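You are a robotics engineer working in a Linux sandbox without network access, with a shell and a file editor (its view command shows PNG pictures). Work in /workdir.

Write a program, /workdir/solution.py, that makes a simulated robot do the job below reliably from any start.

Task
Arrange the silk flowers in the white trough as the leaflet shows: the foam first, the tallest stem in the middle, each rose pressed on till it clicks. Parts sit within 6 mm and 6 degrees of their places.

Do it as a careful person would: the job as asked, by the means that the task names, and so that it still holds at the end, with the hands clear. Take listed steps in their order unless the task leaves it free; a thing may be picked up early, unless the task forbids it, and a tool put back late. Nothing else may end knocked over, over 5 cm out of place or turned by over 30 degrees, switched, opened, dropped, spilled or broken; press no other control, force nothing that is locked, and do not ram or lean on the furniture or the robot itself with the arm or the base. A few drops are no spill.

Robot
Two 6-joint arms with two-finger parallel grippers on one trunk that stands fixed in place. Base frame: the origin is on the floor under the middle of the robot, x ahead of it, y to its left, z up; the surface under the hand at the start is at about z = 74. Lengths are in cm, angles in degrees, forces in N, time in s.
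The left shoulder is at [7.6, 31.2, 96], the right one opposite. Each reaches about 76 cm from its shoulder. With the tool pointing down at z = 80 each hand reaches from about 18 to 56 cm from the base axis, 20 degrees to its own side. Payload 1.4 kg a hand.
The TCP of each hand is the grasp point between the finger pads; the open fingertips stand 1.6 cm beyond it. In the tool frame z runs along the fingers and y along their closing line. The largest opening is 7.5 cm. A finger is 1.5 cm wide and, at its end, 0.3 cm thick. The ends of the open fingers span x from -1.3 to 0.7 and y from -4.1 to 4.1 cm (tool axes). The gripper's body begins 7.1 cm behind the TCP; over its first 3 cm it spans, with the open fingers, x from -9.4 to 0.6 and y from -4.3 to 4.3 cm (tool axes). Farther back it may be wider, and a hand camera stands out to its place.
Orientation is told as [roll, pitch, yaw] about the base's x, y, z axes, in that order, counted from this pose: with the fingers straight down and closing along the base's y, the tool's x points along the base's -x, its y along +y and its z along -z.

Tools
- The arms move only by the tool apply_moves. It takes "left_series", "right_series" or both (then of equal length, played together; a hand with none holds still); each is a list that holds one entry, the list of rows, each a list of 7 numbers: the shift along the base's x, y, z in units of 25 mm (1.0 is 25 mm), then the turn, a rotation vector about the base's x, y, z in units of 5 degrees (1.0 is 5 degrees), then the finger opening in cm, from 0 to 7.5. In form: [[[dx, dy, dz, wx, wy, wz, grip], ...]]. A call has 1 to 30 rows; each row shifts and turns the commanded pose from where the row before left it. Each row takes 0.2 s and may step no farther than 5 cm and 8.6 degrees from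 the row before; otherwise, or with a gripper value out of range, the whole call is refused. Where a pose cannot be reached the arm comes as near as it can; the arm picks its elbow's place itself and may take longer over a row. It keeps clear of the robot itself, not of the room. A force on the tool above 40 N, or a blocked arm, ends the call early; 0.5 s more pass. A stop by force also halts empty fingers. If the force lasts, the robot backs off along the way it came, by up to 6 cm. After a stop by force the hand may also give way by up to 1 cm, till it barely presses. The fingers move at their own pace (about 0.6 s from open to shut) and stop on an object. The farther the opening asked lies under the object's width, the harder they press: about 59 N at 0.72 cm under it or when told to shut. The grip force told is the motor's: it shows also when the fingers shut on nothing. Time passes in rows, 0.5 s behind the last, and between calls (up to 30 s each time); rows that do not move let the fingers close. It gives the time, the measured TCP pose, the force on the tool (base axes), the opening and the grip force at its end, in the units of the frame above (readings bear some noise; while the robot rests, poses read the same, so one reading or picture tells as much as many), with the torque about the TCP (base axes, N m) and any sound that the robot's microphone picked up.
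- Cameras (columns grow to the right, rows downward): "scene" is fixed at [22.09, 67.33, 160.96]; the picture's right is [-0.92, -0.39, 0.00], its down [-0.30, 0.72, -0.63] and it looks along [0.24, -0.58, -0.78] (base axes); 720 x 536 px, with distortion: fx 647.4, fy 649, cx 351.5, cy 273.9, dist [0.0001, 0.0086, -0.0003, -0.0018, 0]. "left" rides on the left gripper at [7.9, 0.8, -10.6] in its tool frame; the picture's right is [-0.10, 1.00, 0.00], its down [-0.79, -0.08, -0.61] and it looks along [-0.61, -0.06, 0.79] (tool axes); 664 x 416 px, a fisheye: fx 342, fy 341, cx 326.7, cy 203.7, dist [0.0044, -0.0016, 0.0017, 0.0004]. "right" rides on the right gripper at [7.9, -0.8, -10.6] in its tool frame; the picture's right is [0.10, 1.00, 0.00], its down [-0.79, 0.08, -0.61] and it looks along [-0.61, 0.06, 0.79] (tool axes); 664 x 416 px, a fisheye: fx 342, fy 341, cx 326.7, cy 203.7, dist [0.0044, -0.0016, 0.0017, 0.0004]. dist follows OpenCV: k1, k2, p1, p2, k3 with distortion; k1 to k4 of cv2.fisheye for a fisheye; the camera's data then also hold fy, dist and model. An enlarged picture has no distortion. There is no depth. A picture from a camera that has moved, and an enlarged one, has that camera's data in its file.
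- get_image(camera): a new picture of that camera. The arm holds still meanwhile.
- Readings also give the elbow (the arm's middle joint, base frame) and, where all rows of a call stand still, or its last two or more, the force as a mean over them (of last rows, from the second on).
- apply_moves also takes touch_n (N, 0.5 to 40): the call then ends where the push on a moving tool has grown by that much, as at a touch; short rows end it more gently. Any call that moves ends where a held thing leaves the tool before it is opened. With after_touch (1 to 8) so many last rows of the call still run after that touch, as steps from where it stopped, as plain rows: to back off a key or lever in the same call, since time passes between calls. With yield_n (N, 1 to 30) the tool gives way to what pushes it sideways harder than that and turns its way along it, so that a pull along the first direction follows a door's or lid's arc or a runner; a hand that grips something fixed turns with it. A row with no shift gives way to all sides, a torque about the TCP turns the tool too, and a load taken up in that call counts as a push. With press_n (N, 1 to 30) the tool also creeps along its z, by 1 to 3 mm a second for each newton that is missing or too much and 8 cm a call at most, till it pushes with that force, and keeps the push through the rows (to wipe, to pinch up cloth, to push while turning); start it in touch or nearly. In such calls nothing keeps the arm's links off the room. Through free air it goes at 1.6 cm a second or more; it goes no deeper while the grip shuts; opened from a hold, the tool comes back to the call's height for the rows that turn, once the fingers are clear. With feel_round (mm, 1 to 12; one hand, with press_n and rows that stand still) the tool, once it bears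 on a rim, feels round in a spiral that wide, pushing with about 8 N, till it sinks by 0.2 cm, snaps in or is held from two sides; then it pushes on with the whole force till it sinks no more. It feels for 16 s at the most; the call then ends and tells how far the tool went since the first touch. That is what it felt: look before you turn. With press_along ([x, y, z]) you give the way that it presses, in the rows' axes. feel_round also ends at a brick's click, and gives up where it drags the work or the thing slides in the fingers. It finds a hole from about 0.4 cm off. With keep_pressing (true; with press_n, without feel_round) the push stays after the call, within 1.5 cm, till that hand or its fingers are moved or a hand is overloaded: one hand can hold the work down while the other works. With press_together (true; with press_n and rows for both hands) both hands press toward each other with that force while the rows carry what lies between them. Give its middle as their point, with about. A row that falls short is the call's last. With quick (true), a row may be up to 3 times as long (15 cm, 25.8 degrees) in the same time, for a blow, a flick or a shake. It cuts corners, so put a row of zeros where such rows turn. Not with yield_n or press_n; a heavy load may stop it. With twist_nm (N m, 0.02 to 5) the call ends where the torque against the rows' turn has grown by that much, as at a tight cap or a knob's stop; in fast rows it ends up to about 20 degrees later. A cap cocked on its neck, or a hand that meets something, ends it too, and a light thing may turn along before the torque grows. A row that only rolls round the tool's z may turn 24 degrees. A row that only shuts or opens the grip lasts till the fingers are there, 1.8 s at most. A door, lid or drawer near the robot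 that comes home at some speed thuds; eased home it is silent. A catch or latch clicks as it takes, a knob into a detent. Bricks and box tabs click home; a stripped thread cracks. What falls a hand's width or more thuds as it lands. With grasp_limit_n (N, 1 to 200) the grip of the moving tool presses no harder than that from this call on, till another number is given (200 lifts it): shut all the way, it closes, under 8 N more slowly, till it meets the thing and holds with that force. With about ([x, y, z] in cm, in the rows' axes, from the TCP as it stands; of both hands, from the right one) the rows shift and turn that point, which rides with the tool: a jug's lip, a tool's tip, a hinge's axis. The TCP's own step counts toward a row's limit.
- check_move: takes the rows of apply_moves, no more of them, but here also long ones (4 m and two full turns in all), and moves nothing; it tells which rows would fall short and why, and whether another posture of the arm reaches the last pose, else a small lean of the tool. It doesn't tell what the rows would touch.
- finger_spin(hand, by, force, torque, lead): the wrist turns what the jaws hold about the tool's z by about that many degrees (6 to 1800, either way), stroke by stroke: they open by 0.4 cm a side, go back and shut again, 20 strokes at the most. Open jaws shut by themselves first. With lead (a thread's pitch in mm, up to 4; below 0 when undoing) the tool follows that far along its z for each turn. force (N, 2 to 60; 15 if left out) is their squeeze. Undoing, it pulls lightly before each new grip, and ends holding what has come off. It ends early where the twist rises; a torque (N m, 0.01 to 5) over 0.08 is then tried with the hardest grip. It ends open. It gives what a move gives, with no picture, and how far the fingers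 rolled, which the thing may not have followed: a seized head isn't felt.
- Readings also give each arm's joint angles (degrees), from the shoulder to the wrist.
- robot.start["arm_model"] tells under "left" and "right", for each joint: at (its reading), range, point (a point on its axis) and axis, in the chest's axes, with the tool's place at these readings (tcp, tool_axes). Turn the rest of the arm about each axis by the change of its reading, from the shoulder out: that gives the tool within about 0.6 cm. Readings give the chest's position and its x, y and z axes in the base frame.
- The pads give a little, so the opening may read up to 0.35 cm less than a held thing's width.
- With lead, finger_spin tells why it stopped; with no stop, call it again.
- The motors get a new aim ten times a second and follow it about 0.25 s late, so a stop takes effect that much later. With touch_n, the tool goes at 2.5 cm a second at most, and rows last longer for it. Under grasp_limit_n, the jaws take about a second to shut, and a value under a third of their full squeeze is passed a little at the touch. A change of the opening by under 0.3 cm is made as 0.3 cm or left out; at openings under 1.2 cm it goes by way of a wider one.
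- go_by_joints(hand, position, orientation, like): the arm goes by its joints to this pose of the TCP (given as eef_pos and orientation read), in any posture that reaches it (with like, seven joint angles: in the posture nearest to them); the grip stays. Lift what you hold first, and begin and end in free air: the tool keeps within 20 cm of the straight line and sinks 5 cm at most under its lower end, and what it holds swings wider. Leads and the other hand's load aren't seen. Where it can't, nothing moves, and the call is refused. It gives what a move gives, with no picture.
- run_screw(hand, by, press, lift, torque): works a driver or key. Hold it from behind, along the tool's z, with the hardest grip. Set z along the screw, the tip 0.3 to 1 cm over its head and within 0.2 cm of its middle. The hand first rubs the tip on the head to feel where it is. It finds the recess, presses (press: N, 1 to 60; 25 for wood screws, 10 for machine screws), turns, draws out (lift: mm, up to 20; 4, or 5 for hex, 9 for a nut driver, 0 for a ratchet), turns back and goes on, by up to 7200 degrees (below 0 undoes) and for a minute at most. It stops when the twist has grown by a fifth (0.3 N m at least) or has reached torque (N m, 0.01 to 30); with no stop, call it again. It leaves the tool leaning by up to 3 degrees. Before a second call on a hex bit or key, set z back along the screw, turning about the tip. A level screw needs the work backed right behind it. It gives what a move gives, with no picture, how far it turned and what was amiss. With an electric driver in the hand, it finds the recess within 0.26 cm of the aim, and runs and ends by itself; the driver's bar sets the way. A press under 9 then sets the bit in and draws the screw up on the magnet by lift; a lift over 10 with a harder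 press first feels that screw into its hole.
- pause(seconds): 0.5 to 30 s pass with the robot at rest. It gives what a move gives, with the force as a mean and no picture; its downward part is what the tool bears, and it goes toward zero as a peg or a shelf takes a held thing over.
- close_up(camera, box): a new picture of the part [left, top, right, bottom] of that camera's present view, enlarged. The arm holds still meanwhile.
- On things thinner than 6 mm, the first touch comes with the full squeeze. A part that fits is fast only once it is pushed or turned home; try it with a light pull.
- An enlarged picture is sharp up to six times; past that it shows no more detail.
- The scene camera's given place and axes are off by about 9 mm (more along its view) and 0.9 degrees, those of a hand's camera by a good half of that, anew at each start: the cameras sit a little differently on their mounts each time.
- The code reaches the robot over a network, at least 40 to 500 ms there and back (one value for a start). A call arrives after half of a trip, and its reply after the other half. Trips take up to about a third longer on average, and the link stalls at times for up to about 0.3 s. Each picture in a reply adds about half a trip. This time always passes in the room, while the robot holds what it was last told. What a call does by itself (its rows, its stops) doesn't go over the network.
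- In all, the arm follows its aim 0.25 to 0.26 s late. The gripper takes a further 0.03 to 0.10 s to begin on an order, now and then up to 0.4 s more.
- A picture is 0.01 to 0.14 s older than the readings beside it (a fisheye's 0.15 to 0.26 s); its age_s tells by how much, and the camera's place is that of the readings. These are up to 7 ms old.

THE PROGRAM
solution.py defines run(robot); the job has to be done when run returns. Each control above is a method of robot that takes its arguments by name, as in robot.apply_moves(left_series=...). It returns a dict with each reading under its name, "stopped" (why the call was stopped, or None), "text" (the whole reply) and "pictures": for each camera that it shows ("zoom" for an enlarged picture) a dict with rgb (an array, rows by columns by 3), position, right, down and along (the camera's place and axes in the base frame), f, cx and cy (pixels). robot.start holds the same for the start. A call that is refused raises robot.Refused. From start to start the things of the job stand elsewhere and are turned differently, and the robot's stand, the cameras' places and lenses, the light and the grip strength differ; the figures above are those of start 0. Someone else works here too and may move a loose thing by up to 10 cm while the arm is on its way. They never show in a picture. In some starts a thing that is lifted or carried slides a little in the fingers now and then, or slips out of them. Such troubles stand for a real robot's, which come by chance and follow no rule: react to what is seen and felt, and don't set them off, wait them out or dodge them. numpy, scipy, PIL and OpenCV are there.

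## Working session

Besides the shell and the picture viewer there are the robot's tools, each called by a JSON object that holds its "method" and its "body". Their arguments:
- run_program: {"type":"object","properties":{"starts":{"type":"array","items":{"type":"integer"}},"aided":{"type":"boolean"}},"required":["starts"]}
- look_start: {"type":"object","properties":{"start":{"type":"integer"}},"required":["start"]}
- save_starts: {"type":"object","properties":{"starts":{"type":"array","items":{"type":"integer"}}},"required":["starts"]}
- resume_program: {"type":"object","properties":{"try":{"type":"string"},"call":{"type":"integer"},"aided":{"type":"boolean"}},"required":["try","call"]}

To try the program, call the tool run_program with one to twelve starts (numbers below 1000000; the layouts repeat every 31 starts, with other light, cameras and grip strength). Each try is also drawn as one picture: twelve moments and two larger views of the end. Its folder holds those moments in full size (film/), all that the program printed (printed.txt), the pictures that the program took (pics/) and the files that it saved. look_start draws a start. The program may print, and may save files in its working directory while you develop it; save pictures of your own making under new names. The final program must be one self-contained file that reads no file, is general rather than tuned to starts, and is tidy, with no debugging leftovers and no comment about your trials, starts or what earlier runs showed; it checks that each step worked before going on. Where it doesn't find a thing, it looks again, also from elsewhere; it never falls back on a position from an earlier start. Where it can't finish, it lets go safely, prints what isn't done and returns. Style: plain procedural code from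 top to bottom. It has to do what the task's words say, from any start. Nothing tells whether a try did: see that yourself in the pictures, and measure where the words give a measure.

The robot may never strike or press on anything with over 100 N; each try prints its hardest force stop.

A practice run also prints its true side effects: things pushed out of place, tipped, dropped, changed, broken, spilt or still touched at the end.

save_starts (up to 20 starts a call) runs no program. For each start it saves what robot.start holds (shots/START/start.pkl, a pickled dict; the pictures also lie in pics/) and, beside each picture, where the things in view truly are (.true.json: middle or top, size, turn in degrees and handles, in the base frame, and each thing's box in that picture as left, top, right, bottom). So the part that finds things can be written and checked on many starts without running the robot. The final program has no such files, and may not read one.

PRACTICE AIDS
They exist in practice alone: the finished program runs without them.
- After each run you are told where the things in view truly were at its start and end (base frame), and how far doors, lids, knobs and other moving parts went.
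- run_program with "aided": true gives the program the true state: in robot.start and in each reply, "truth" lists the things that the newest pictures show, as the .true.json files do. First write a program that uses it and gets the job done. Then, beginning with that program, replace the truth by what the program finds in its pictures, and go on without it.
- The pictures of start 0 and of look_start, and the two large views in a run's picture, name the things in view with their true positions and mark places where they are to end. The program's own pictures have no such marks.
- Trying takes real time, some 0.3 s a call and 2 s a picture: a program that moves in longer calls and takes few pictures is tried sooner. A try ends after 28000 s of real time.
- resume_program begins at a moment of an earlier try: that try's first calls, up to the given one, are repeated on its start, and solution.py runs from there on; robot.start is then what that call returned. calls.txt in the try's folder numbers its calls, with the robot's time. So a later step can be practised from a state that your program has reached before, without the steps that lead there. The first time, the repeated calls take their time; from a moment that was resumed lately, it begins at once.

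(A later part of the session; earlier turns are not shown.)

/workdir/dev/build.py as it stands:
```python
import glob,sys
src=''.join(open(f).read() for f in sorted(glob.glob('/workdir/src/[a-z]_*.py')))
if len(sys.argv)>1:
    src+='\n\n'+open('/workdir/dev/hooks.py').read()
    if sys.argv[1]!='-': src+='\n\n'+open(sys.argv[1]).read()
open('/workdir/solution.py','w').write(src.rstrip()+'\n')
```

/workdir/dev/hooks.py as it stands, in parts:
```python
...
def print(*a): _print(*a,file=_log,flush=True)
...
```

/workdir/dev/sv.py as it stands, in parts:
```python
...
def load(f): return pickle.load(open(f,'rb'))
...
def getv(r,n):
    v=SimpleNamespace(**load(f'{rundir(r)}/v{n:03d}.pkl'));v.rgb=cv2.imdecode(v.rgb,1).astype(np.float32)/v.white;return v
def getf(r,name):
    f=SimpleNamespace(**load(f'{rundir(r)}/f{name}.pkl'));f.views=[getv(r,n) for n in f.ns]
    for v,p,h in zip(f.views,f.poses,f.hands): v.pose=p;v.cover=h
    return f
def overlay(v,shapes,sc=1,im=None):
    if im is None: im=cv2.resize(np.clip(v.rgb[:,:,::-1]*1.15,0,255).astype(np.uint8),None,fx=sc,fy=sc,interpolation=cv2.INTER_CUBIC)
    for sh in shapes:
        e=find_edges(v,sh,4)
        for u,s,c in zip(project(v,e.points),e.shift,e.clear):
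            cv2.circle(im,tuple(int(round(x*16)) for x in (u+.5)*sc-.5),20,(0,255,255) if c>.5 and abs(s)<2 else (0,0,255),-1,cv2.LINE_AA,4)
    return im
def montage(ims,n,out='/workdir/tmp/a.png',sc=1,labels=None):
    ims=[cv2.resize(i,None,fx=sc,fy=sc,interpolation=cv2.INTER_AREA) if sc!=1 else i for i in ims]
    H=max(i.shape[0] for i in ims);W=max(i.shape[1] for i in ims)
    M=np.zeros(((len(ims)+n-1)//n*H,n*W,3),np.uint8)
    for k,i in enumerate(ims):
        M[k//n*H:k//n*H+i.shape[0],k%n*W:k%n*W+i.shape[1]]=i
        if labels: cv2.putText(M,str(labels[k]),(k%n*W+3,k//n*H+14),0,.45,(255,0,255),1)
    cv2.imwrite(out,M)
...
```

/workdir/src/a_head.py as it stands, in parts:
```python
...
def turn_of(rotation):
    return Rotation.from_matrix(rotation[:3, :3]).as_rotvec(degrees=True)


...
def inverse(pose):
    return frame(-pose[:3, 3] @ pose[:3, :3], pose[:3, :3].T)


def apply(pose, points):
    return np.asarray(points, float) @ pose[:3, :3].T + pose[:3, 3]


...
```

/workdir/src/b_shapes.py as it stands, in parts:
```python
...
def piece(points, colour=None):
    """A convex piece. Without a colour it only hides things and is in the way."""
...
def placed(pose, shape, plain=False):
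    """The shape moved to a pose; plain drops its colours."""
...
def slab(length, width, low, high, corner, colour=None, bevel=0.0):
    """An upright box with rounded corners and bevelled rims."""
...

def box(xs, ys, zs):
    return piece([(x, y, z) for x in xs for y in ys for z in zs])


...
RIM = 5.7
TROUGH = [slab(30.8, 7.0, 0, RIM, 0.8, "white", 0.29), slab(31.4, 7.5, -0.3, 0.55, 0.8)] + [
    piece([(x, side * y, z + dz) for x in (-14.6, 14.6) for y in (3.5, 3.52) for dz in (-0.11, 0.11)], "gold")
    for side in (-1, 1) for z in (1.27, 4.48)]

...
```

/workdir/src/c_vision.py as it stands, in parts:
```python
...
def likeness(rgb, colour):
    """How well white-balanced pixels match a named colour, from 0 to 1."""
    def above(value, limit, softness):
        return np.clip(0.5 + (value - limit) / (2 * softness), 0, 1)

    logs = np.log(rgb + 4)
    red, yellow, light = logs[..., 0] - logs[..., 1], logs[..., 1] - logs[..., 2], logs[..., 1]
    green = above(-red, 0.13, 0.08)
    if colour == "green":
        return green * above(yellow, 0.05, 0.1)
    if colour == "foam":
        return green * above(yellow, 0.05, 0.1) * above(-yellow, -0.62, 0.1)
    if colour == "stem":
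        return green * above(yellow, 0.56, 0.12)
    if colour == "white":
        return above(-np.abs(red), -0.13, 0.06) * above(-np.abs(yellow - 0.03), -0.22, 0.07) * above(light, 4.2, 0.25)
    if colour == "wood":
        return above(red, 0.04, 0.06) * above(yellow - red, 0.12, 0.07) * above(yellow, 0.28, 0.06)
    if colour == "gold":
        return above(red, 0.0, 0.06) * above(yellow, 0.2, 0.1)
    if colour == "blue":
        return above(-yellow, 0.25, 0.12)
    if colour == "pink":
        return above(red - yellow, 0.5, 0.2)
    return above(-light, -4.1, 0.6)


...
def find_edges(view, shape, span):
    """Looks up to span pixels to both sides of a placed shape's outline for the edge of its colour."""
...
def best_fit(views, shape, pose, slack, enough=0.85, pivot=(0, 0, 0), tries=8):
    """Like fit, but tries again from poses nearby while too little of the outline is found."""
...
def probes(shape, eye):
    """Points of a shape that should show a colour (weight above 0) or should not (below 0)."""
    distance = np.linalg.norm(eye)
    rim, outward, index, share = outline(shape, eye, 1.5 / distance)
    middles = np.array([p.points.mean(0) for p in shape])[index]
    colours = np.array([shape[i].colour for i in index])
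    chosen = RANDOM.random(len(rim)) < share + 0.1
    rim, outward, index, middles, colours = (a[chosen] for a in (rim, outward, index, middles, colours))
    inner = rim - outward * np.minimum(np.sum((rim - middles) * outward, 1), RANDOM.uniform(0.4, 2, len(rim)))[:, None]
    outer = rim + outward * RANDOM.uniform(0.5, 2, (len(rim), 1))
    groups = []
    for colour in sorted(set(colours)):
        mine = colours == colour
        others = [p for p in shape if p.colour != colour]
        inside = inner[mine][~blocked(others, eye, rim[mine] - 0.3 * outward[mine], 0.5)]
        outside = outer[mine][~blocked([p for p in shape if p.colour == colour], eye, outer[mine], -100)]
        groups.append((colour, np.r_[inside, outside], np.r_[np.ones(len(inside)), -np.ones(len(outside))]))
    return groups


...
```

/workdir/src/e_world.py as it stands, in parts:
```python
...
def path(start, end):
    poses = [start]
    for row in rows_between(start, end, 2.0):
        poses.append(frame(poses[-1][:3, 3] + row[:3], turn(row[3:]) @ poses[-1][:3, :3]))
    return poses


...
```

View /workdir/tmp/a.png

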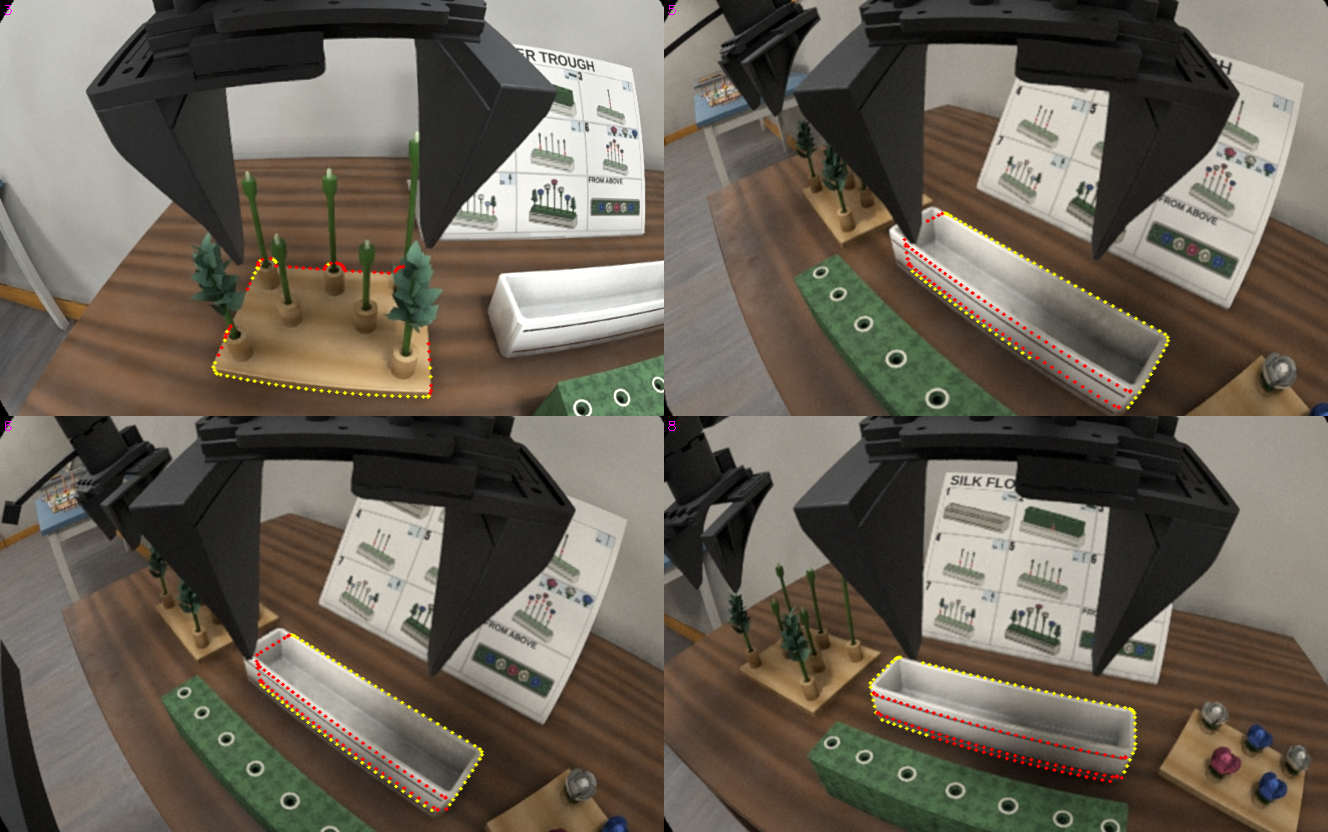

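```bash
cd /workdir; python3 - <<'E'
import sys;sys.path.insert(0,'/workdir/dev')
from sv import *
import json
ims=[]
for s in range(21):
    for cam in ('right','left'):
        try: T=json.load(open(f'shots/{s}/pics/000_{cam}.true.json'))['things']
        except Exception: continue
        for t in T:
            if 'trough' in t['name'] and 'box' in t:
                l,tp,r,b=t['box'];im=cv2.imread(f'shots/{s}/pics/000_{cam}.png')
                cx,cy=(l+r)//2,(tp+b)//2
                if r-l>150 and 40<cy<376 and 110<cx<554: ims.append(cv2.resize(im[max(cy-50,0):cy+50,cx-110:cx+110][::-1,::-1],None,fx=1.5,fy=1.5,interpolation=cv2.INTER_CUBIC))
print(len(ims));montage(ims[:12],4)
E
ls runs/00[4-9]*/pics | head -80 | tr '\n' ' '
```

```text
15
runs/004_start5/pics: 000_left.json 000_left.png 000_right.json 000_right.png 000_scene.json 000_scene.png 001_zoom.json 001_zoom.png 002_zoom.json 002_zoom.png 003_zoom.json 003_zoom.png 004_zoom.json 004_zoom.png 005_zoom.json 005_zoom.png  runs/005_start0/pics: 000_left.json 000_left.png 000_right.json 000_right.png 000_scene.json 000_scene.png 001_zoom.json 001_zoom.png 002_zoom.json 002_zoom.png 003_zoom.json 003_zoom.png 004_zoom.json 004_zoom.png 005_zoom.json 005_zoom.png 006_zoom.json 006_zoom.png 007_zoom.json 007_zoom.png 008_zoom.json 008_zoom.png  runs/006_start0/pics: 000_left.json 000_left.png 000_right.json 000_right.png 000_scene.json 000_scene.png  runs/007_start10/pics: 000_left.json 000_left.png 000_right.json 000_right.png 000_scene.json 000_scene.png 006_left.json 006_left.png 007_zoom.json 007_zoom.png 008_zoom.json 008_zoom.png 011_right.json 011_right.png 013_zoom.json 013_zoom.png 014_zoom.json 014_zoom.png 019_left.json 019_left.png 020_zoom.json 020_zoom.png 021_zoom.json 021_zoom.png 029_right.json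 029_right.png 030_zoom.json 030_zoom.png 032_left.json 
```

View /workdir/tmp/a.png

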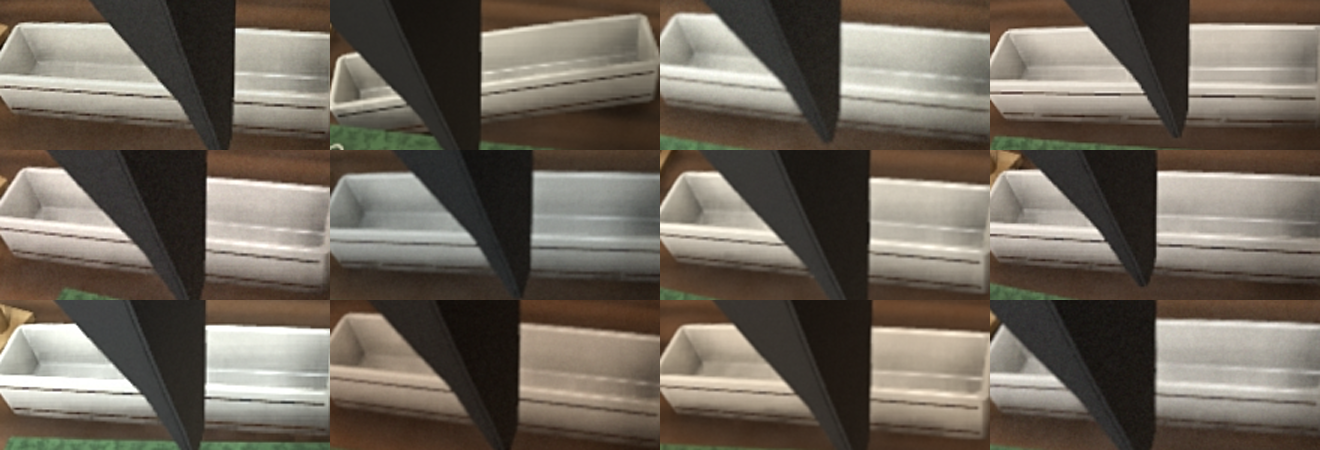

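```bash
cd /workdir; python3 - <<'E'
def sub(f,a,b):
    s=open(f).read();assert a in s,(f,a);open(f,'w').write(s.replace(a,b,1))
sub('src/c_vision.py','''    if colour == "gold":
        return above(red, 0.0, 0.06) * above(yellow, 0.2, 0.1)
''','''    if colour == "stripe":
        return above(cv2.morphologyEx(light, cv2.MORPH_BLACKHAT, np.ones((1, 13))), 0.14, 0.08)
''')
sub('src/c_vision.py','''    for colour in sorted(set(colours)):
        mine = colours == colour
        others''','''    for colour in sorted(set(colours) - {"stripe"}):
        mine = colours == colour
        others''')
sub('src/b_shapes.py','''    piece([(x, side * y, z + dz) for x in (-14.6, 14.6) for y in (3.5, 3.52) for dz in (-0.11, 0.11)], "gold")
    for side in (-1, 1) for z in (1.27, 4.48)]''','''    box((-14.6, 14.6), (side * 3.5, side * 3.52), (4.37, 4.59), "stripe") for side in (-1, 1)]''')
sub('src/b_shapes.py','''def box(xs, ys, zs):
    return piece([(x, y, z) for x in xs for y in ys for z in zs])''','''def box(xs, ys, zs, colour=None):
    return piece([(x, y, z) for x in xs for y in ys for z in zs], colour)''')
E
python3 - <<'E'
import sys;sys.path.insert(0,'/workdir/dev')
from sv import *
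for n in (5,6,7,8):
    f=getf('012',f'{n:03d}_1');p,q=best_fit(f.views,TROUGH,f.guess,f.slack,.7,tries=4);print(n,q,p[:3,3])
ims=[]
for n in (3,4):
    v=getv('012',n);l=np.log(v.rgb+4)
    for m in (likeness(v.rgb,'wood'),(l[...,0]-l[...,1])*2,(l[...,1]-l[...,2])*1.5,(l[...,1]-3.5)/2):
        ims.append(cv2.cvtColor(np.clip(m*255,0,255).astype(np.uint8),cv2.COLOR_GRAY2BGR)[::-1,::-1][200:,170:500].copy())
montage(ims,4)
v=getv('012',3);l=np.log(v.rgb+4)[::-1,::-1]
for y in range(255,290,3): p=l[y,305:315].mean(0);print(y,round(p[0]-p[1],2),round(p[1]-p[2],2),round(p[1],2))
E
```

```text
5 0.9320906072603738 [51.23  5.19 72.76]
6 0.9092208981930914 [50.99  5.19 72.69]
7 0.6718698912852529 [50.53  7.25 71.66]
8 0.7751865908383268 [49.35  6.18 74.54]
255 0.27 0.29 4.22
258 0.27 0.29 4.13
261 0.26 0.25 4.04
264 0.25 0.22 3.94
267 0.26 0.35 3.95
270 0.17 0.31 4.65
273 0.18 0.32 4.64
276 0.2 0.35 4.54
279 0.22 0.39 4.45
282 0.23 0.4 4.42
285 0.23 0.37 4.43
288 0.21 0.37 4.44
```

View /workdir/tmp/a.png

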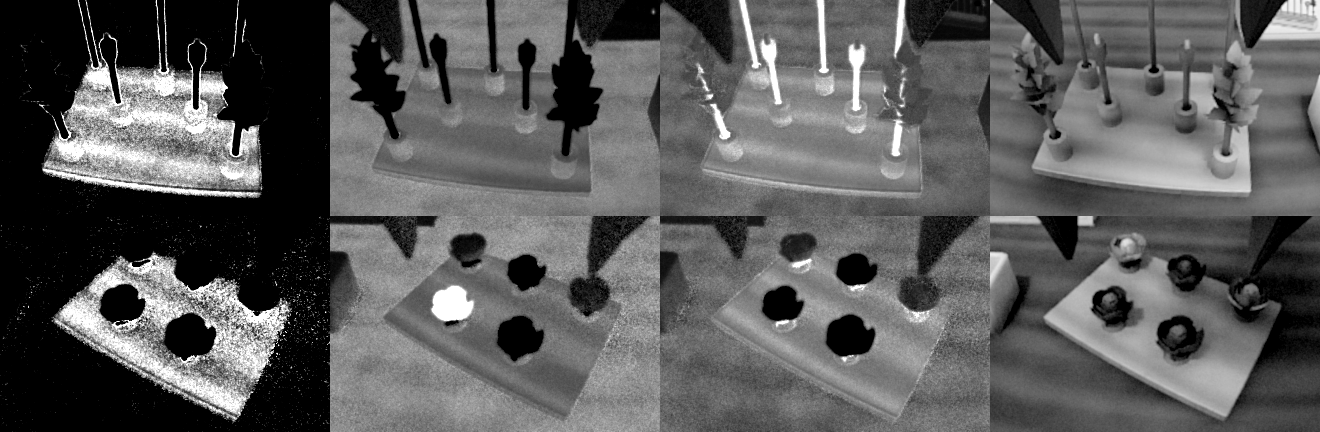

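```bash
cd /workdir; python3 - <<'E'
import sys;sys.path.insert(0,'/workdir/dev')
from sv import *
import json
for s in range(21):
    st=load(f'shots/{s}/start.pkl')
    for cam in ('right','left'):
        T=json.load(open(f'shots/{s}/pics/000_{cam}.true.json'))['things']
        rgb=st['pictures'][cam]['rgb'];grey=np.median(rgb[-20:-4,230:430].reshape(-1,3),0);w=grey/grey[1]
        l=np.log(cv2.GaussianBlur(rgb.astype(np.float32)/np.float32(w),(0,0),1)+4)
        for t in T:
            if 'stand' in t['name'] and 'box' in t:
                a,b,c,d=t['box']
                if (c-a)*(d-b)<5000: continue
                p=l[max(b,0):d,max(a,0):c].reshape(-1,3);red=p[:,0]-p[:,1];ye=p[:,1]-p[:,2];k=(red>.07)&(red<.5)&(ye>.08)&(ye<.7)&(p[:,1]>3)
                X=np.c_[ye-red,p[:,1]*.15][k].astype(np.float32)
                if len(X)<1500: continue
                _,lab,cen=cv2.kmeans(X,2,None,(3,20,1e-3),3,cv2.KMEANS_PP_CENTERS);o=np.argsort(cen[:,0]+cen[:,1])
                print(s,cam[0],'grey',grey.astype(int),*[f"| r {np.median(red[k][lab[:,0]==j]):.2f} y {np.median(ye[k][lab[:,0]==j]):.2f} d {np.percentile(X[lab[:,0]==j,0],[15,85])} L {np.median(p[k][lab[:,0]==j,1]):.1f}" for j in o])
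E
```

```text
0 r grey [52 51 48] | r 0.27 y 0.26 d [-0.03  0.02] L 4.1 | r 0.20 y 0.34 d [0.11 0.17] L 4.6
0 r grey [52 51 48] | r 0.28 y 0.29 d [-0.02  0.04] L 4.3 | r 0.20 y 0.36 d [0.13 0.21] L 4.7
0 l grey [40 38 34] | r 0.27 y 0.26 d [-0.04  0.05] L 4.1 | r 0.19 y 0.33 d [0.11 0.17] L 4.8
1 r grey [55 50 46] | r 0.25 y 0.27 d [-0.    0.05] L 4.2 | r 0.18 y 0.34 d [0.13 0.19] L 4.8
1 l grey [37 38 36] | r 0.28 y 0.26 d [-0.04  0.01] L 4.2 | r 0.22 y 0.34 d [0.11 0.15] L 4.7
2 r grey [52 51 47] | r 0.28 y 0.28 d [-0.02  0.06] L 4.2 | r 0.22 y 0.37 d [0.13 0.19] L 4.7
2 r grey [52 51 47] | r 0.29 y 0.29 d [-0.01  0.03] L 3.9 | r 0.21 y 0.33 d [0.1  0.15] L 4.7
2 l grey [27 26 24] | r 0.28 y 0.29 d [-0.01  0.05] L 4.1 | r 0.21 y 0.36 d [0.13 0.19] L 4.7
2 l grey [27 26 24] | r 0.26 y 0.27 d [-0.    0.04] L 3.7 | r 0.20 y 0.33 d [0.11 0.15] L 4.5
3 r grey [43 43 42] | r 0.26 y 0.26 d [-0.02  0.04] L 4.3 | r 0.20 y 0.35 d [0.13 0.18] L 4.7
3 r grey [43 43 42] | r 0.26 y 0.27 d [-0.01  0.06] L 4.4 | r 0.19 y 0.37 d [0.15 0.22] L 4.9
3 l grey [46 46 44] | r 0.27 y 0.24 d [-0.04 -0.01] L 4.4 | r 0.19 y 0.32 d [0.11 0.17] L 4.9
4 r grey [45 43 41] | r 0.28 y 0.27 d [-0.02  0.03] L 4.3 | r 0.20 y 0.36 d [0.13 0.2 ] L 4.8
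4 r grey [45 43 41] | r 0.27 y 0.27 d [-0.02  0.02] L 4.1 | r 0.21 y 0.35 d [0.12 0.17] L 4.6
4 l grey [47 45 43] | r 0.26 y 0.26 d [-0.02  0.09] L 4.3 | r 0.19 y 0.33 d [0.12 0.18] L 5.0
5 r grey [64 59 55] | r 0.26 y 0.27 d [-0.01  0.03] L 4.3 | r 0.17 y 0.33 d [0.13 0.18] L 5.0
5 l grey [49 43 39] | r 0.25 y 0.29 d [0.02 0.1 ] L 4.2 | r 0.16 y 0.36 d [0.17 0.24] L 4.8
6 r grey [74 71 71] | r 0.27 y 0.27 d [-0.02  0.04] L 4.2 | r 0.21 y 0.35 d [0.12 0.18] L 4.6
6 r grey [74 71 71] | r 0.28 y 0.30 d [-0.    0.06] L 4.3 | r 0.20 y 0.38 d [0.15 0.22] L 4.8
6 l grey [36 33 30] | r 0.25 y 0.25 d [-0.02  0.06] L 4.2 | r 0.17 y 0.32 d [0.13 0.18] L 4.8
7 r grey [54 51 46] | r 0.25 y 0.26 d [-0.03  0.07] L 4.4 | r 0.18 y 0.31 d [0.11 0.17] L 5.0
7 l grey [50 47 43] | r 0.25 y 0.28 d [0.01 0.1 ] L 4.5 | r 0.19 y 0.35 d [0.14 0.19] L 5.1
8 r grey [46 43 39] | r 0.24 y 0.26 d [-0.    0.04] L 4.1 | r 0.17 y 0.33 d [0.14 0.19] L 4.7
8 l grey [32 31 27] | r 0.29 y 0.26 d [-0.05 -0.01] L 4.1 | r 0.22 y 0.32 d [0.08 0.14] L 4.6
9 r grey [41 37 31] | r 0.26 y 0.24 d [-0.02  0.04] L 4.0 | r 0.19 y 0.33 d [0.11 0.16] L 4.8
9 l grey [40 34 28] | r 0.22 y 0.30 d [0.05 0.15] L 4.2 | r 0.15 y 0.33 d [0.17 0.22] L 4.8
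10 r grey [47 49 50] | r 0.28 y 0.29 d [-0.02  0.04] L 3.8 | r 0.22 y 0.36 d [0.12 0.17] L 4.4
10 r grey [47 49 50] | r 0.28 y 0.30 d [-0.    0.06] L 4.1 | r 0.22 y 0.39 d [0.14 0.2 ] L 4.6
10 l grey [48 48 47] | r 0.24 y 0.27 d [0.  0.1] L 4.2 | r 0.19 y 0.35 d [0.14 0.19] L 4.9
11 r grey [61 58 55] | r 0.25 y 0.28 d [0.   0.06] L 4.1 | r 0.19 y 0.35 d [0.14 0.19] L 4.5
11 r grey [61 58 55] | r 0.25 y 0.27 d [0.01 0.08] L 4.3 | r 0.20 y 0.37 d [0.16 0.21] L 4.7
11 l grey [44 41 38] | r 0.26 y 0.30 d [0.01 0.1 ] L 4.1 | r 0.19 y 0.37 d [0.16 0.22] L 4.8
12 r grey [55 51 46] | r 0.17 y 0.18 d [-0.03  0.02] L 4.0 | r 0.19 y 0.32 d [0.11 0.17] L 4.9
12 l grey [27 25 23] | r 0.27 y 0.27 d [-0.01  0.04] L 4.3 | r 0.18 y 0.34 d [0.14 0.2 ] L 4.9
13 r grey [61 60 58] | r 0.30 y 0.27 d [-0.05  0.01] L 3.9 | r 0.22 y 0.33 d [0.08 0.13] L 4.5
13 r grey [61 60 58] | r 0.29 y 0.26 d [-0.05  0.02] L 4.3 | r 0.22 y 0.35 d [0.1  0.17] L 4.7
13 l grey [40 37 38] | r 0.26 y 0.30 d [0.03 0.1 ] L 4.2 | r 0.17 y 0.37 d [0.18 0.23] L 4.8
14 r grey [80 83 83] | r 0.28 y 0.28 d [-0.02  0.05] L 4.2 | r 0.22 y 0.34 d [0.1  0.15] L 4.7
14 r grey [80 83 83] | r 0.28 y 0.27 d [-0.02  0.03] L 4.5 | r 0.22 y 0.36 d [0.12 0.19] L 4.9
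14 l grey [47 44 44] | r 0.24 y 0.28 d [0.01 0.1 ] L 4.2 | r 0.17 y 0.36 d [0.17 0.22] L 4.9
15 r grey [41 39 35] | r 0.26 y 0.24 d [-0.04  0.02] L 4.1 | r 0.18 y 0.31 d [0.11 0.16] L 4.7
15 r grey [41 39 35] | r 0.23 y 0.23 d [-0.03  0.04] L 4.1 | r 0.19 y 0.34 d [0.11 0.2 ] L 4.5
15 l grey [36 34 30] | r 0.27 y 0.26 d [-0.03  0.04] L 4.2 | r 0.20 y 0.32 d [0.1  0.15] L 4.6
15 l grey [36 34 30] | r 0.27 y 0.29 d [-0.01  0.09] L 4.0 | r 0.20 y 0.34 d [0.12 0.18] L 4.7
16 r grey [38 33 29] | r 0.26 y 0.28 d [-0.01  0.05] L 3.9 | r 0.19 y 0.35 d [0.13 0.2 ] L 4.3
16 r grey [38 33 29] | r 0.27 y 0.30 d [0.01 0.08] L 4.0 | r 0.19 y 0.38 d [0.16 0.23] L 4.4
16 l grey [25 22 20] | r 0.22 y 0.30 d [0.03 0.14] L 4.0 | r 0.17 y 0.37 d [0.18 0.24] L 4.6
17 r grey [51 47 42] | r 0.27 y 0.27 d [-0.02  0.04] L 4.2 | r 0.20 y 0.35 d [0.13 0.21] L 4.6
17 r grey [51 47 42] | r 0.28 y 0.29 d [-0.    0.04] L 3.9 | r 0.21 y 0.34 d [0.11 0.16] L 4.5
17 l grey [33 29 25] | r 0.27 y 0.29 d [0.   0.08] L 4.0 | r 0.19 y 0.35 d [0.14 0.21] L 4.6
18 r grey [45 44 43] | r 0.27 y 0.27 d [-0.02  0.05] L 4.0 | r 0.20 y 0.34 d [0.11 0.17] L 4.5
18 r grey [45 44 43] | r 0.27 y 0.29 d [-0.01  0.06] L 4.3 | r 0.20 y 0.37 d [0.14 0.21] L 4.7
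18 l grey [36 37 37] | r 0.26 y 0.31 d [0.   0.11] L 4.2 | r 0.20 y 0.37 d [0.14 0.19] L 4.9
19 r grey [50 48 45] | r 0.26 y 0.26 d [-0.02  0.04] L 4.3 | r 0.21 y 0.36 d [0.13 0.2 ] L 4.7
19 r grey [50 48 45] | r 0.26 y 0.28 d [-0.    0.07] L 4.1 | r 0.20 y 0.34 d [0.11 0.16] L 4.7
19 l grey [48 48 45] | r 0.25 y 0.25 d [-0.03  0.04] L 4.3 | r 0.19 y 0.35 d [0.13 0.19] L 4.9
19 l grey [48 48 45] | r 0.25 y 0.25 d [-0.02  0.05] L 4.1 | r 0.20 y 0.34 d [0.12 0.17] L 4.6
20 r grey [54 51 49] | r 0.27 y 0.29 d [-0.01  0.05] L 4.0 | r 0.20 y 0.36 d [0.13 0.19] L 4.4
20 r grey [54 51 49] | r 0.27 y 0.29 d [0.01 0.06] L 4.1 | r 0.20 y 0.36 d [0.15 0.22] L 4.5
20 l grey [39 39 39] | r 0.28 y 0.31 d [0.01 0.08] L 4.2 | r 0.20 y 0.37 d [0.15 0.2 ] L 4.7
```

```bash
cd /workdir; python3 - <<'E'
def sub(f,a,b):
    s=open(f).read();assert a in s,(f,a);open(f,'w').write(s.replace(a,b,1))
sub('src/c_vision.py','above(red, 0.04, 0.06) * above(yellow - red, 0.12, 0.07) * above(yellow, 0.28, 0.06)','above(red, 0.04, 0.06) * above(yellow - red + 0.07 * (light - 4.4), 0.075, 0.075) * above(yellow, 0.2, 0.08)')
E
python3 - <<'E'
import sys;sys.path.insert(0,'/workdir/dev')
from sv import *
for n in (3,4):
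    f=getf('012',f'{n:03d}_1');p,q=best_fit(f.views,f.shape,f.guess,f.slack,.7,tries=4);print(n,q,p[:3,3])
E
python3 dev/build.py dev/x2.py
```

```text
3 0.9026558942905132 [50.49 36.46 73.19]
4 0.9530514125694823 [ 50.91 -28.33  74.58]
```

{"method": "run_program", "body": {"starts": [10]}}

```text
start 10: the program ran to its end; ended at 97 s after 63 calls; force stops 0; side effects: none; picture: runs/013_start10/film.png
truly, at the start (base frame, cm): white trough middle [49.7, 4.1, 76.9], turned -90.0 degrees; foam block middle [36.7, 4.1, 77.3], turned -90.0 degrees; short stem middle [51.0, 40.5, 80.7], turned -94.0 degrees; medium stem middle [56.0, 43.9, 82.5], turned -94.0 degrees; tall stem middle [55.4, 28.8, 84.3], turned -94.0 degrees; medium stem middle [55.9, 36.3, 82.5], turned -94.0 degrees; short stem middle [50.5, 33.0, 80.7], turned -94.0 degrees; leaf sprig middle [46.4, 44.7, 81.8], turned -94.0 degrees; leaf sprig middle [45.4, 29.7, 81.8], turned -94.0 degrees; blue silk rose middle [45.4, -29.3, 77.4], turned -118.0 degrees; white silk rose middle [50.4, -35.9, 77.4], turned -118.0 degrees; pink silk rose middle [48.6, -23.1, 77.4], turned -118.0 degrees; white silk rose middle [56.9, -23.6, 77.4], turned -118.0 degrees; blue silk rose middle [53.6, -29.7, 77.4], turned -118.0 degrees; flower head stand middle [50.1, -27.9, 75.1], turned -118.0 degrees; stem stand middle [51.2, 36.7, 76.1], turned -94.0 degrees
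truly, at the end (base frame, cm): white trough middle [49.7, 4.1, 76.9], turned -90.0 degrees; foam block middle [49.8, 2.1, 80.7], turned -90.0 degrees; short stem middle [51.0, 40.5, 80.7], turned -94.0 degrees; medium stem middle [56.0, 43.9, 82.5], turned -94.0 degrees; tall stem middle [55.4, 28.8, 84.3], turned -94.0 degrees; medium stem middle [55.9, 36.3, 82.5], turned -94.0 degrees; short stem middle [50.5, 33.0, 80.7], turned -94.0 degrees; leaf sprig middle [46.4, 44.7, 81.8], turned -94.0 degrees; leaf sprig middle [45.4, 29.7, 81.8], turned -94.0 degrees; blue silk rose middle [45.4, -29.3, 77.4], turned -118.0 degrees; white silk rose middle [50.4, -35.9, 77.4], turned -118.0 degrees; pink silk rose middle [48.6, -23.1, 77.4], turned -118.0 degrees; white silk rose middle [56.9, -23.6, 77.4], turned -118.0 degrees; blue silk rose middle [53.6, -29.7, 77.4], turned -118.0 degrees; flower head stand middle [50.1, -27.9, 75.1], turned -118.0 degrees; leaflet middle [76.1, 4.1, 87.3], turned -90.0 degrees
```

```bash
cd /workdir; cat $(ls -d runs/* | tail -1)/log.txt | cut -c1-200
```

```text
   fit [1] 4 dark q 0.97 [ 35.55  30.09 103.64] moved [ 0.54  0.2  -0.35] [ 0.   0.  -0.2] 0.0s
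   fit [2] 4 dark q 1.00 [ 35.91 -30.15 104.03] moved [ 0.03 -0.14 -0.03] [-0.   0.   0.2] 0.0s
   fit [3] 27 wood q 0.93 [50.49 36.46 73.22] moved [ 0.54  0.49 -0.78] [-2.4 -0.5 -3.8] 0.0s
stem stand [51.38 36.6  74.  ] lean [0. 0.] yaw -93.8
 9.0 [38.98 34.42 94.82] [0.4, -18.5, 9.5] F [-1.8, -0.68, -1.44] w 7.51 0.0 off [-0.    0.    0.26] ask [ 0.  -2.5 -0. ]  
   fit [4] 21 wood q 0.07 [ 50.36 -28.72  74.24] moved [-0.28  0.36  0.24] [ 0.7  1.3 -1.4] 0.0s
   fit [4] 21 wood q 0.96 [ 50.93 -28.32  74.59] moved [-0.15 -0.47  1.48] [ 1.9 -6.1 -3. ] 0.0s
rose stand [ 50.23 -27.4   74.  ] lean [0. 0.] yaw -115.6
 12.1 [ 38.93 -28.53  93.18] [0.3, -19.1, 1.0] F [-1.96, 0.06, -1.15] w 7.51 0.1 off [-0.   -0.   -0.19] ask [-2.7  2.1  0.9]  
   fit [5] 4 white q 0.87 [49.37  5.5  74.08] moved [-1.5   0.37  0.08] [0.4 0.2 2.5] 0.0s
trough [49.22  5.42 74.  ] lean [0. 0.] yaw -87.4
 15.9 [40.1  -2.27 95.35] [-2.8, -20.0, 39.3] F [-2.92, -2.51, -1.62] w 7.51 0.1 off [-0.   -0.   -0.17] ask [-2.7  2.5  0.9]  
   fit [6] 8 foam q 0.69 [36.76 -0.31 74.1 ] moved [ 1.31 -0.24  0.1 ] [ 0.1 -0.6 -0.3] 0.0s
   fit [6] 8 foam q 0.99 [36.8   4.29 74.03] moved [ 0.17 -0.64  0.46] [0.5 1.3 2.1] 0.0s
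[36.81  4.47 74.  ] lean [0. 0.] yaw -90.2
 23.2 [28.65  7.93 96.05] [-0.1, -16.1, -43.4] F [-1.44, 1.4, -1.05] w 7.51 0.1 off [ 0.   -0.    0.25] ask [-0.3 -2.2  0.1]  
15 1.6651915450664383
20 10.403112009706454
   fit [7] 8 foam q 0.98 [36.63  4.35 74.  ] moved [ 0.12 -0.17  0.  ] [-1.3 -1.3  0.2] 0.0s
True [36.86  4.55 74.  ] lean [0. 0.] yaw -90.0
 26.8 [36.56  4.5  85.15] [-0.2, -17.6, -90.3] F [-0.6, -0.2, 0.2] w 7.51 0.0 off [-0.03 -0.04  0.25] ask [-1.6 -0.9  0.5]  
   fit [8] 8 foam q 0.97 [36.74  4.42 74.03] moved [ 0.13 -0.12  0.03] [-0.3 -0.1 -0.1] 0.0s
True [36.84  4.52 74.  ] lean [0. 0.] yaw -90.1
 34.8 [36.76  4.75 82.95] [-1.8, -19.0, -89.2] F [-0.3, 0.0, 0.4] w 7.51 0.1 off [0.03 0.04 0.21] ask [-1.8 -0.8  0.6]  
 37.6 [36.81  4.48 81.02] [-2.1, -19.2, -89.5] F [0.4, 1.3, 1.3] w 7.51 0.1 off [0.03 0.04 0.21] ask [-1.8 -0.8  0.6]  
shut 40.1 [36.86  4.65 80.85] [-2.0, -19.1, -89.4] F [0.24, 0.35, 0.54] w 4.59 6.2 off [0.03 0.04 0.21] ask [-1.8 -0.8  0.6]  
[[ 1.   -0.   -0.   -0.2 ]
 [ 0.    1.   -0.   -0.02]
 [ 0.    0.    1.   -0.16]
 [ 0.    0.    0.    1.  ]]
up 42.2 [36.72  4.78 88.15] [-2.8, -18.5, -89.4] F [0.4, -1.2, -2.6] w 3.66 11.4 off [0.03 0.04 0.21] ask [-1.8 -0.8  0.6]  
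over 44.8 [49.45  5.26 88.99] [-1.4, -19.6, -87.1] F [-0.8, -0.2, 0.1] w 3.66 11.2 off [0.03 0.04 0.21] ask [-1.8 -0.8  0.6]  
== checkpoint over call 28 t 44.8
   fit [9] 4 white q 0.98 [49.07  6.32 74.56] moved [-0.9  -0.11  0.56] [-0.6  1.  -0.2] 0.0s
   fit [10] 4 white q 0.94 [49.9   4.27 73.56] moved [ 1.15  0.43 -0.44] [ 0.5 -1.5  0.2] 0.0s
   fit [9, 10] 8 foam q 0.40 [49.79  6.05 81.33] moved [-0.96  0.33 -0.77] [-10.4   0.3   2.3] 0.7s
foam in trough frame [-0.65  0.33  7.33] lean [-9.9 -0.5] yaw 2.8
 50.7 [50.97  6.28 88.08] [-1.5, -19.6, -87.1] F [0.04, 0.18, -0.05] w 3.66 10.7 off [ 1.55  1.05 -0.67] ask [ 7.2 -0.5 -5.1]  
 50.7 [ 30.77 -11.   100.03] [-2.1, -40.9, 45.3] F [0.3, 0.75, -0.11] w 7.51 0.0 off [-0.18  0.2  -0.62] ask [-2.5  1.7  1.6]  
   fit [11] 4 white q 0.95 [49.4   5.53 73.98] moved [-0.14 -0.08 -0.02] [ 0.  -0.   0.1] 0.0s
   fit [12] 4 white q 0.98 [49.29  6.27 74.48] moved [-0.9  -0.2   0.48] [-0.1  1.4 -0.5] 0.0s
   fit [11, 12] 8 foam q 0.41 [49.72  6.07 80.28] moved [-0.72  0.22 -0.07] [-9.7  0.1 -0.2] 0.8s
foam in trough frame [-0.64  0.22  6.28] lean [-9.6 -0. ] yaw 0.1
 59.1 [50.88  6.23 87.03] [9.1, -19.1, -93.3] F [0.33, -0.32, -0.52] w 3.66 11.2 off [ 2.91  1.79 -0.84] ask [16.4 -0.6 -8.1]  
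 59.1 [29.48 -3.63 96.51] [-4.0, -40.2, 27.3] F [-0.35, -0.65, -0.95] w 7.51 0.0 off [ 0.11 -0.33 -0.94] ask [-1.6  2.1  0.7]  
   fit [13] 4 white q 0.94 [49.55  5.49 74.05] moved [-0.06  0.03  0.05] [0.2 0.1 0.1] 0.0s
   fit [14] 4 white q 0.86 [50.39  4.01 72.37] moved [ 1.48  0.86 -1.63] [ 0.2 -2.2  1.2] 0.1s
   fit [13, 14] 8 foam q 0.40 [49.97  5.52 80.7 ] moved [-0.01  0.43  0.25] [-4.3  0.   0.6] 0.8s
foam in trough frame [-0.06  0.35  6.7 ] lean [-4.3  0.1] yaw 0.3
 70.9 [50.5   5.65 87.54] [19.2, -17.9, -96.4] F [-0.03, 0.1, -0.11] w 3.66 11.0 off [ 3.86  1.83 -0.6 ] ask [ 20.3  -0.5 -10.1]  
 70.9 [ 35.6  -14.04  95.07] [-1.8, -49.0, 60.5] F [-2.13, -0.09, -1.31] w 7.51 0.0 off [-0.74  0.54  0.08] ask [-1.9  0.6  2.2]  
== checkpoint aligned call 49 t 74.6
down 76.1 [49.7   5.5  86.81] [24.4, -17.6, -98.3] F [0.9, -0.5, 0.1] w 3.66 10.3 off [ 3.86  1.83 -0.6 ] ask [ 20.3  -0.5 -10.1]  
[0.12 0.14 5.95] lean [ 0.6 -0.4] yaw -0.0
down 77.6 [49.78  5.51 85.95] [24.4, -17.6, -98.2] F [0.8, -0.4, 0.5] w 3.66 11.2 off [ 3.86  1.83 -0.6 ] ask [ 20.3  -0.5 -10.1]  
[0.11 0.22 5.09] lean [ 0.6 -0.4] yaw 0.1
down 79.1 [49.98  5.24 85.3 ] [25.2, -18.0, -98.6] F [-0.2, 1.1, -0.1] w 3.66 11.2 off [ 3.86  1.83 -0.6 ] ask [ 20.3  -0.5 -10.1]  
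[0.45 0.49 4.45] lean [ 1.3 -0.9] yaw -0.1
down 80.6 [50.37  5.12 84.61] [26.1, -18.5, -98.8] F [1.1, -1.5, 1.4] w 3.66 10.7 off [ 3.86  1.83 -0.6 ] ask [ 20.3  -0.5 -10.1]  
[0.67 0.96 3.76] lean [ 2.  -1.6] yaw -0.0
down 82.0 [50.58  4.91 83.89] [27.1, -18.5, -99.3] F [0.6, 1.2, 1.7] w 3.66 10.2 off [ 3.86  1.83 -0.6 ] ask [ 20.3  -0.5 -10.1]  
[0.91 1.28 3.05] lean [ 3.  -1.8] yaw -0.2
down 83.5 [50.82  4.84 83.26] [27.8, -18.6, -99.5] F [0.3, 0.4, 0.8] w 3.66 9.7 off [ 3.86  1.83 -0.6 ] ask [ 20.3  -0.5 -10.1]  
[1.01 1.59 2.42] lean [ 3.6 -2. ] yaw -0.2
   !! call 56 apply_moves stopped: stopped in row 2 (left hand): the force on the tool changed by as much as was asked; the commanded pose now lies on the row's line, as far along as the tool got | so
down 84.6 [50.89  4.83 83.28] [28.0, -18.6, -99.5] F [-0.3, 0.6, -0.8] w 3.66 10.6 off [ 3.86  1.83 -0.6 ] ask [ 20.3  -0.5 -10.1] stopped in row 2 (left hand): the force on the tool changed by as muc
[1.03 1.68 2.45] lean [ 3.8 -2. ] yaw -0.2
open 85.9 [50.95  4.75 83.32] [28.3, -18.7, -99.6] F [0.92, -0.39, -0.02] w 6.99 0.0 off [ 3.86  1.83 -0.6 ] ask [ 20.3  -0.5 -10.1]  
   fit [15] 12 white q 0.70 [50.35  5.34 74.16] moved [0.13 0.73 0.16] [-0.3  0.1 -0.5] 0.0s
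   fit [16] 12 white q 0.63 [49.78  5.94 75.03] moved [-0.53 -0.02  1.03] [-0.8  0.5 -1.2] 0.1s
   fit [15, 16] 8 foam q 0.42 [50.76  4.08 75.55] moved [1.25 0.55 1.05] [ 1.1 -6.7  4.1] 0.7s
[1.25 0.55 1.55] lean [ 1.4 -6.6] yaw 4.0
== checkpoint foam call 63 t 96.4
```

```bash
cd /workdir; python3 dev/sv.py 013 3 0.66 7 9 10 12 14 16
```

```text
(no output)
```

View /workdir/tmp/a.png

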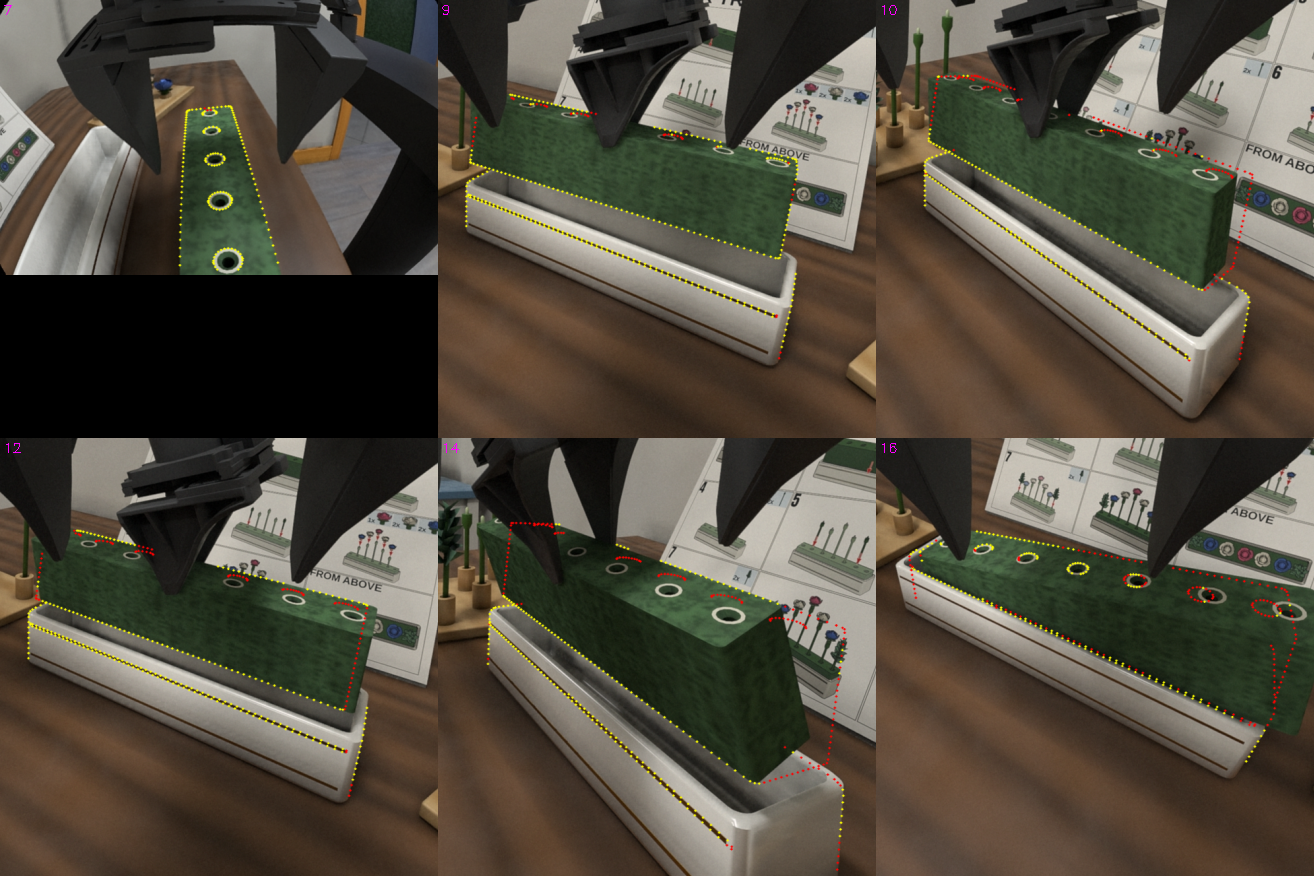

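```bash
cd /workdir; python3 - <<'E'
def sub(f,a,b):
    s=open(f).read();assert a in s,(f,a);open(f,'w').write(s.replace(a,b,1))
sub('src/c_vision.py','above(-np.abs(red), -0.13, 0.06) * above(-np.abs(yellow - 0.03), -0.22, 0.07) * above(light, 4.2, 0.25)','above(-np.abs(red - 0.04), -0.15, 0.07) * above(-np.abs(yellow - 0.03), -0.24, 0.07) * above(light, 3.8, 0.3)')
E
cat > tmp/t4.py <<'E'
import sys;sys.path.insert(0,'/workdir/dev')
from sv import *
T=[slab(30.8,7.0,0,RIM,.8,'white',.29)]+[box((-14.6,14.6),(s*3.5,s*3.52),(z-.11,z+.11),'stripe') for s in(-1,1) for z in (1.27,4.48)]
ims=[]
for r,n in [('013',n) for n in (5,9,10,11,12,13,14)]+[('012',n) for n in (6,8)]:
    f=getf(r,f'{n:03d}_0');v=f.views[0];p,q=best_fit(f.views,T,f.guess,(1.5,1.5,1.5,3,3,3),.9,tries=6)
    e=find_edges(v,placed(p,T),4);loc=apply(inverse(p),e.points)
    out=[]
    for nm,k in (('bot',(e.index==0)&(loc[:,2]<.35)),('top',(e.index==0)&(loc[:,2]>5.3)),('end',(e.index==0)&(loc[:,2]<5.3)&(loc[:,2]>.35)),('s1',(e.index>0)&(loc[:,2]<2)),('s2',(e.index>0)&(loc[:,2]>2))):
        ok=k&(e.clear>.5);out.append(f'{nm} {ok.sum()}/{k.sum()} {np.median((e.shift*e.pixel)[ok]) if ok.any() else 0:.3f}')
    print(n,round(q,2),p[:3,3],turn_of(inverse(f.guess)@p).round(1),*out,sep=' | ')
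    if n in (10,14,5,12):ims.append(overlay(v,[placed(p,T)])[::-1,::-1])
montage(ims,2,sc=.8)
E
python3 tmp/t4.py
```

```text
5 | 0.84 | [49.42  5.52 74.05] | [0.7 0.4 2.6] | bot 34/34 -0.002 | top 53/53 0.007 | end 9/9 0.012 | s1 9/35 -0.116 | s2 35/40 0.003
9 | 1.0 | [49.09  6.32 74.56] | [-0.6  1.1 -0.1] | bot 63/63 0.010 | top 12/12 -0.008 | end 19/19 0.012 | s1 111/113 -0.007 | s2 120/122 -0.003
10 | 0.94 | [49.88  4.26 73.57] | [ 0.5 -1.5  0.1] | bot 60/73 0.009 | top 14/16 -0.022 | end 19/20 0.009 | s1 80/81 -0.009 | s2 93/94 -0.001
11 | 0.95 | [49.38  5.51 74.03] | [ 0.1 -0.1  0. ] | bot 62/74 0.008 | top 7/7 -0.039 | end 19/20 0.009 | s1 82/83 -0.009 | s2 94/95 -0.002
12 | 1.0 | [49.36  6.29 74.47] | [ 0.2  1.5 -0.3] | bot 63/63 0.009 | top 12/12 -0.007 | end 20/20 0.009 | s1 115/117 -0.006 | s2 123/125 -0.003
13 | 0.98 | [49.61  5.5  74.03] | [0.4 0.3 0.3] | bot 64/64 0.007 | top 7/14 -0.010 | end 19/19 0.008 | s1 115/117 -0.004 | s2 124/125 -0.002
14 | 0.98 | [50.13  3.65 72.77] | [ 1.  -3.   0.4] | bot 51/51 -0.001 | top 16/19 -0.008 | end 24/24 0.001 | s1 68/69 -0.005 | s2 86/86 0.002
6 | 0.75 | [49.39  5.18 74.21] | [ 1.1 -0.6  2.6] | bot 33/34 -0.004 | top 48/48 0.004 | end 7/7 -0.009 | s1 0/35 0.000 | s2 31/34 0.002
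8 | 0.8 | [49.53  6.18 74.46] | [1.1 1.4 2.8] | bot 19/36 -0.017 | top 48/48 -0.007 | end 10/10 0.010 | s1 18/36 -0.148 | s2 35/38 0.003
```

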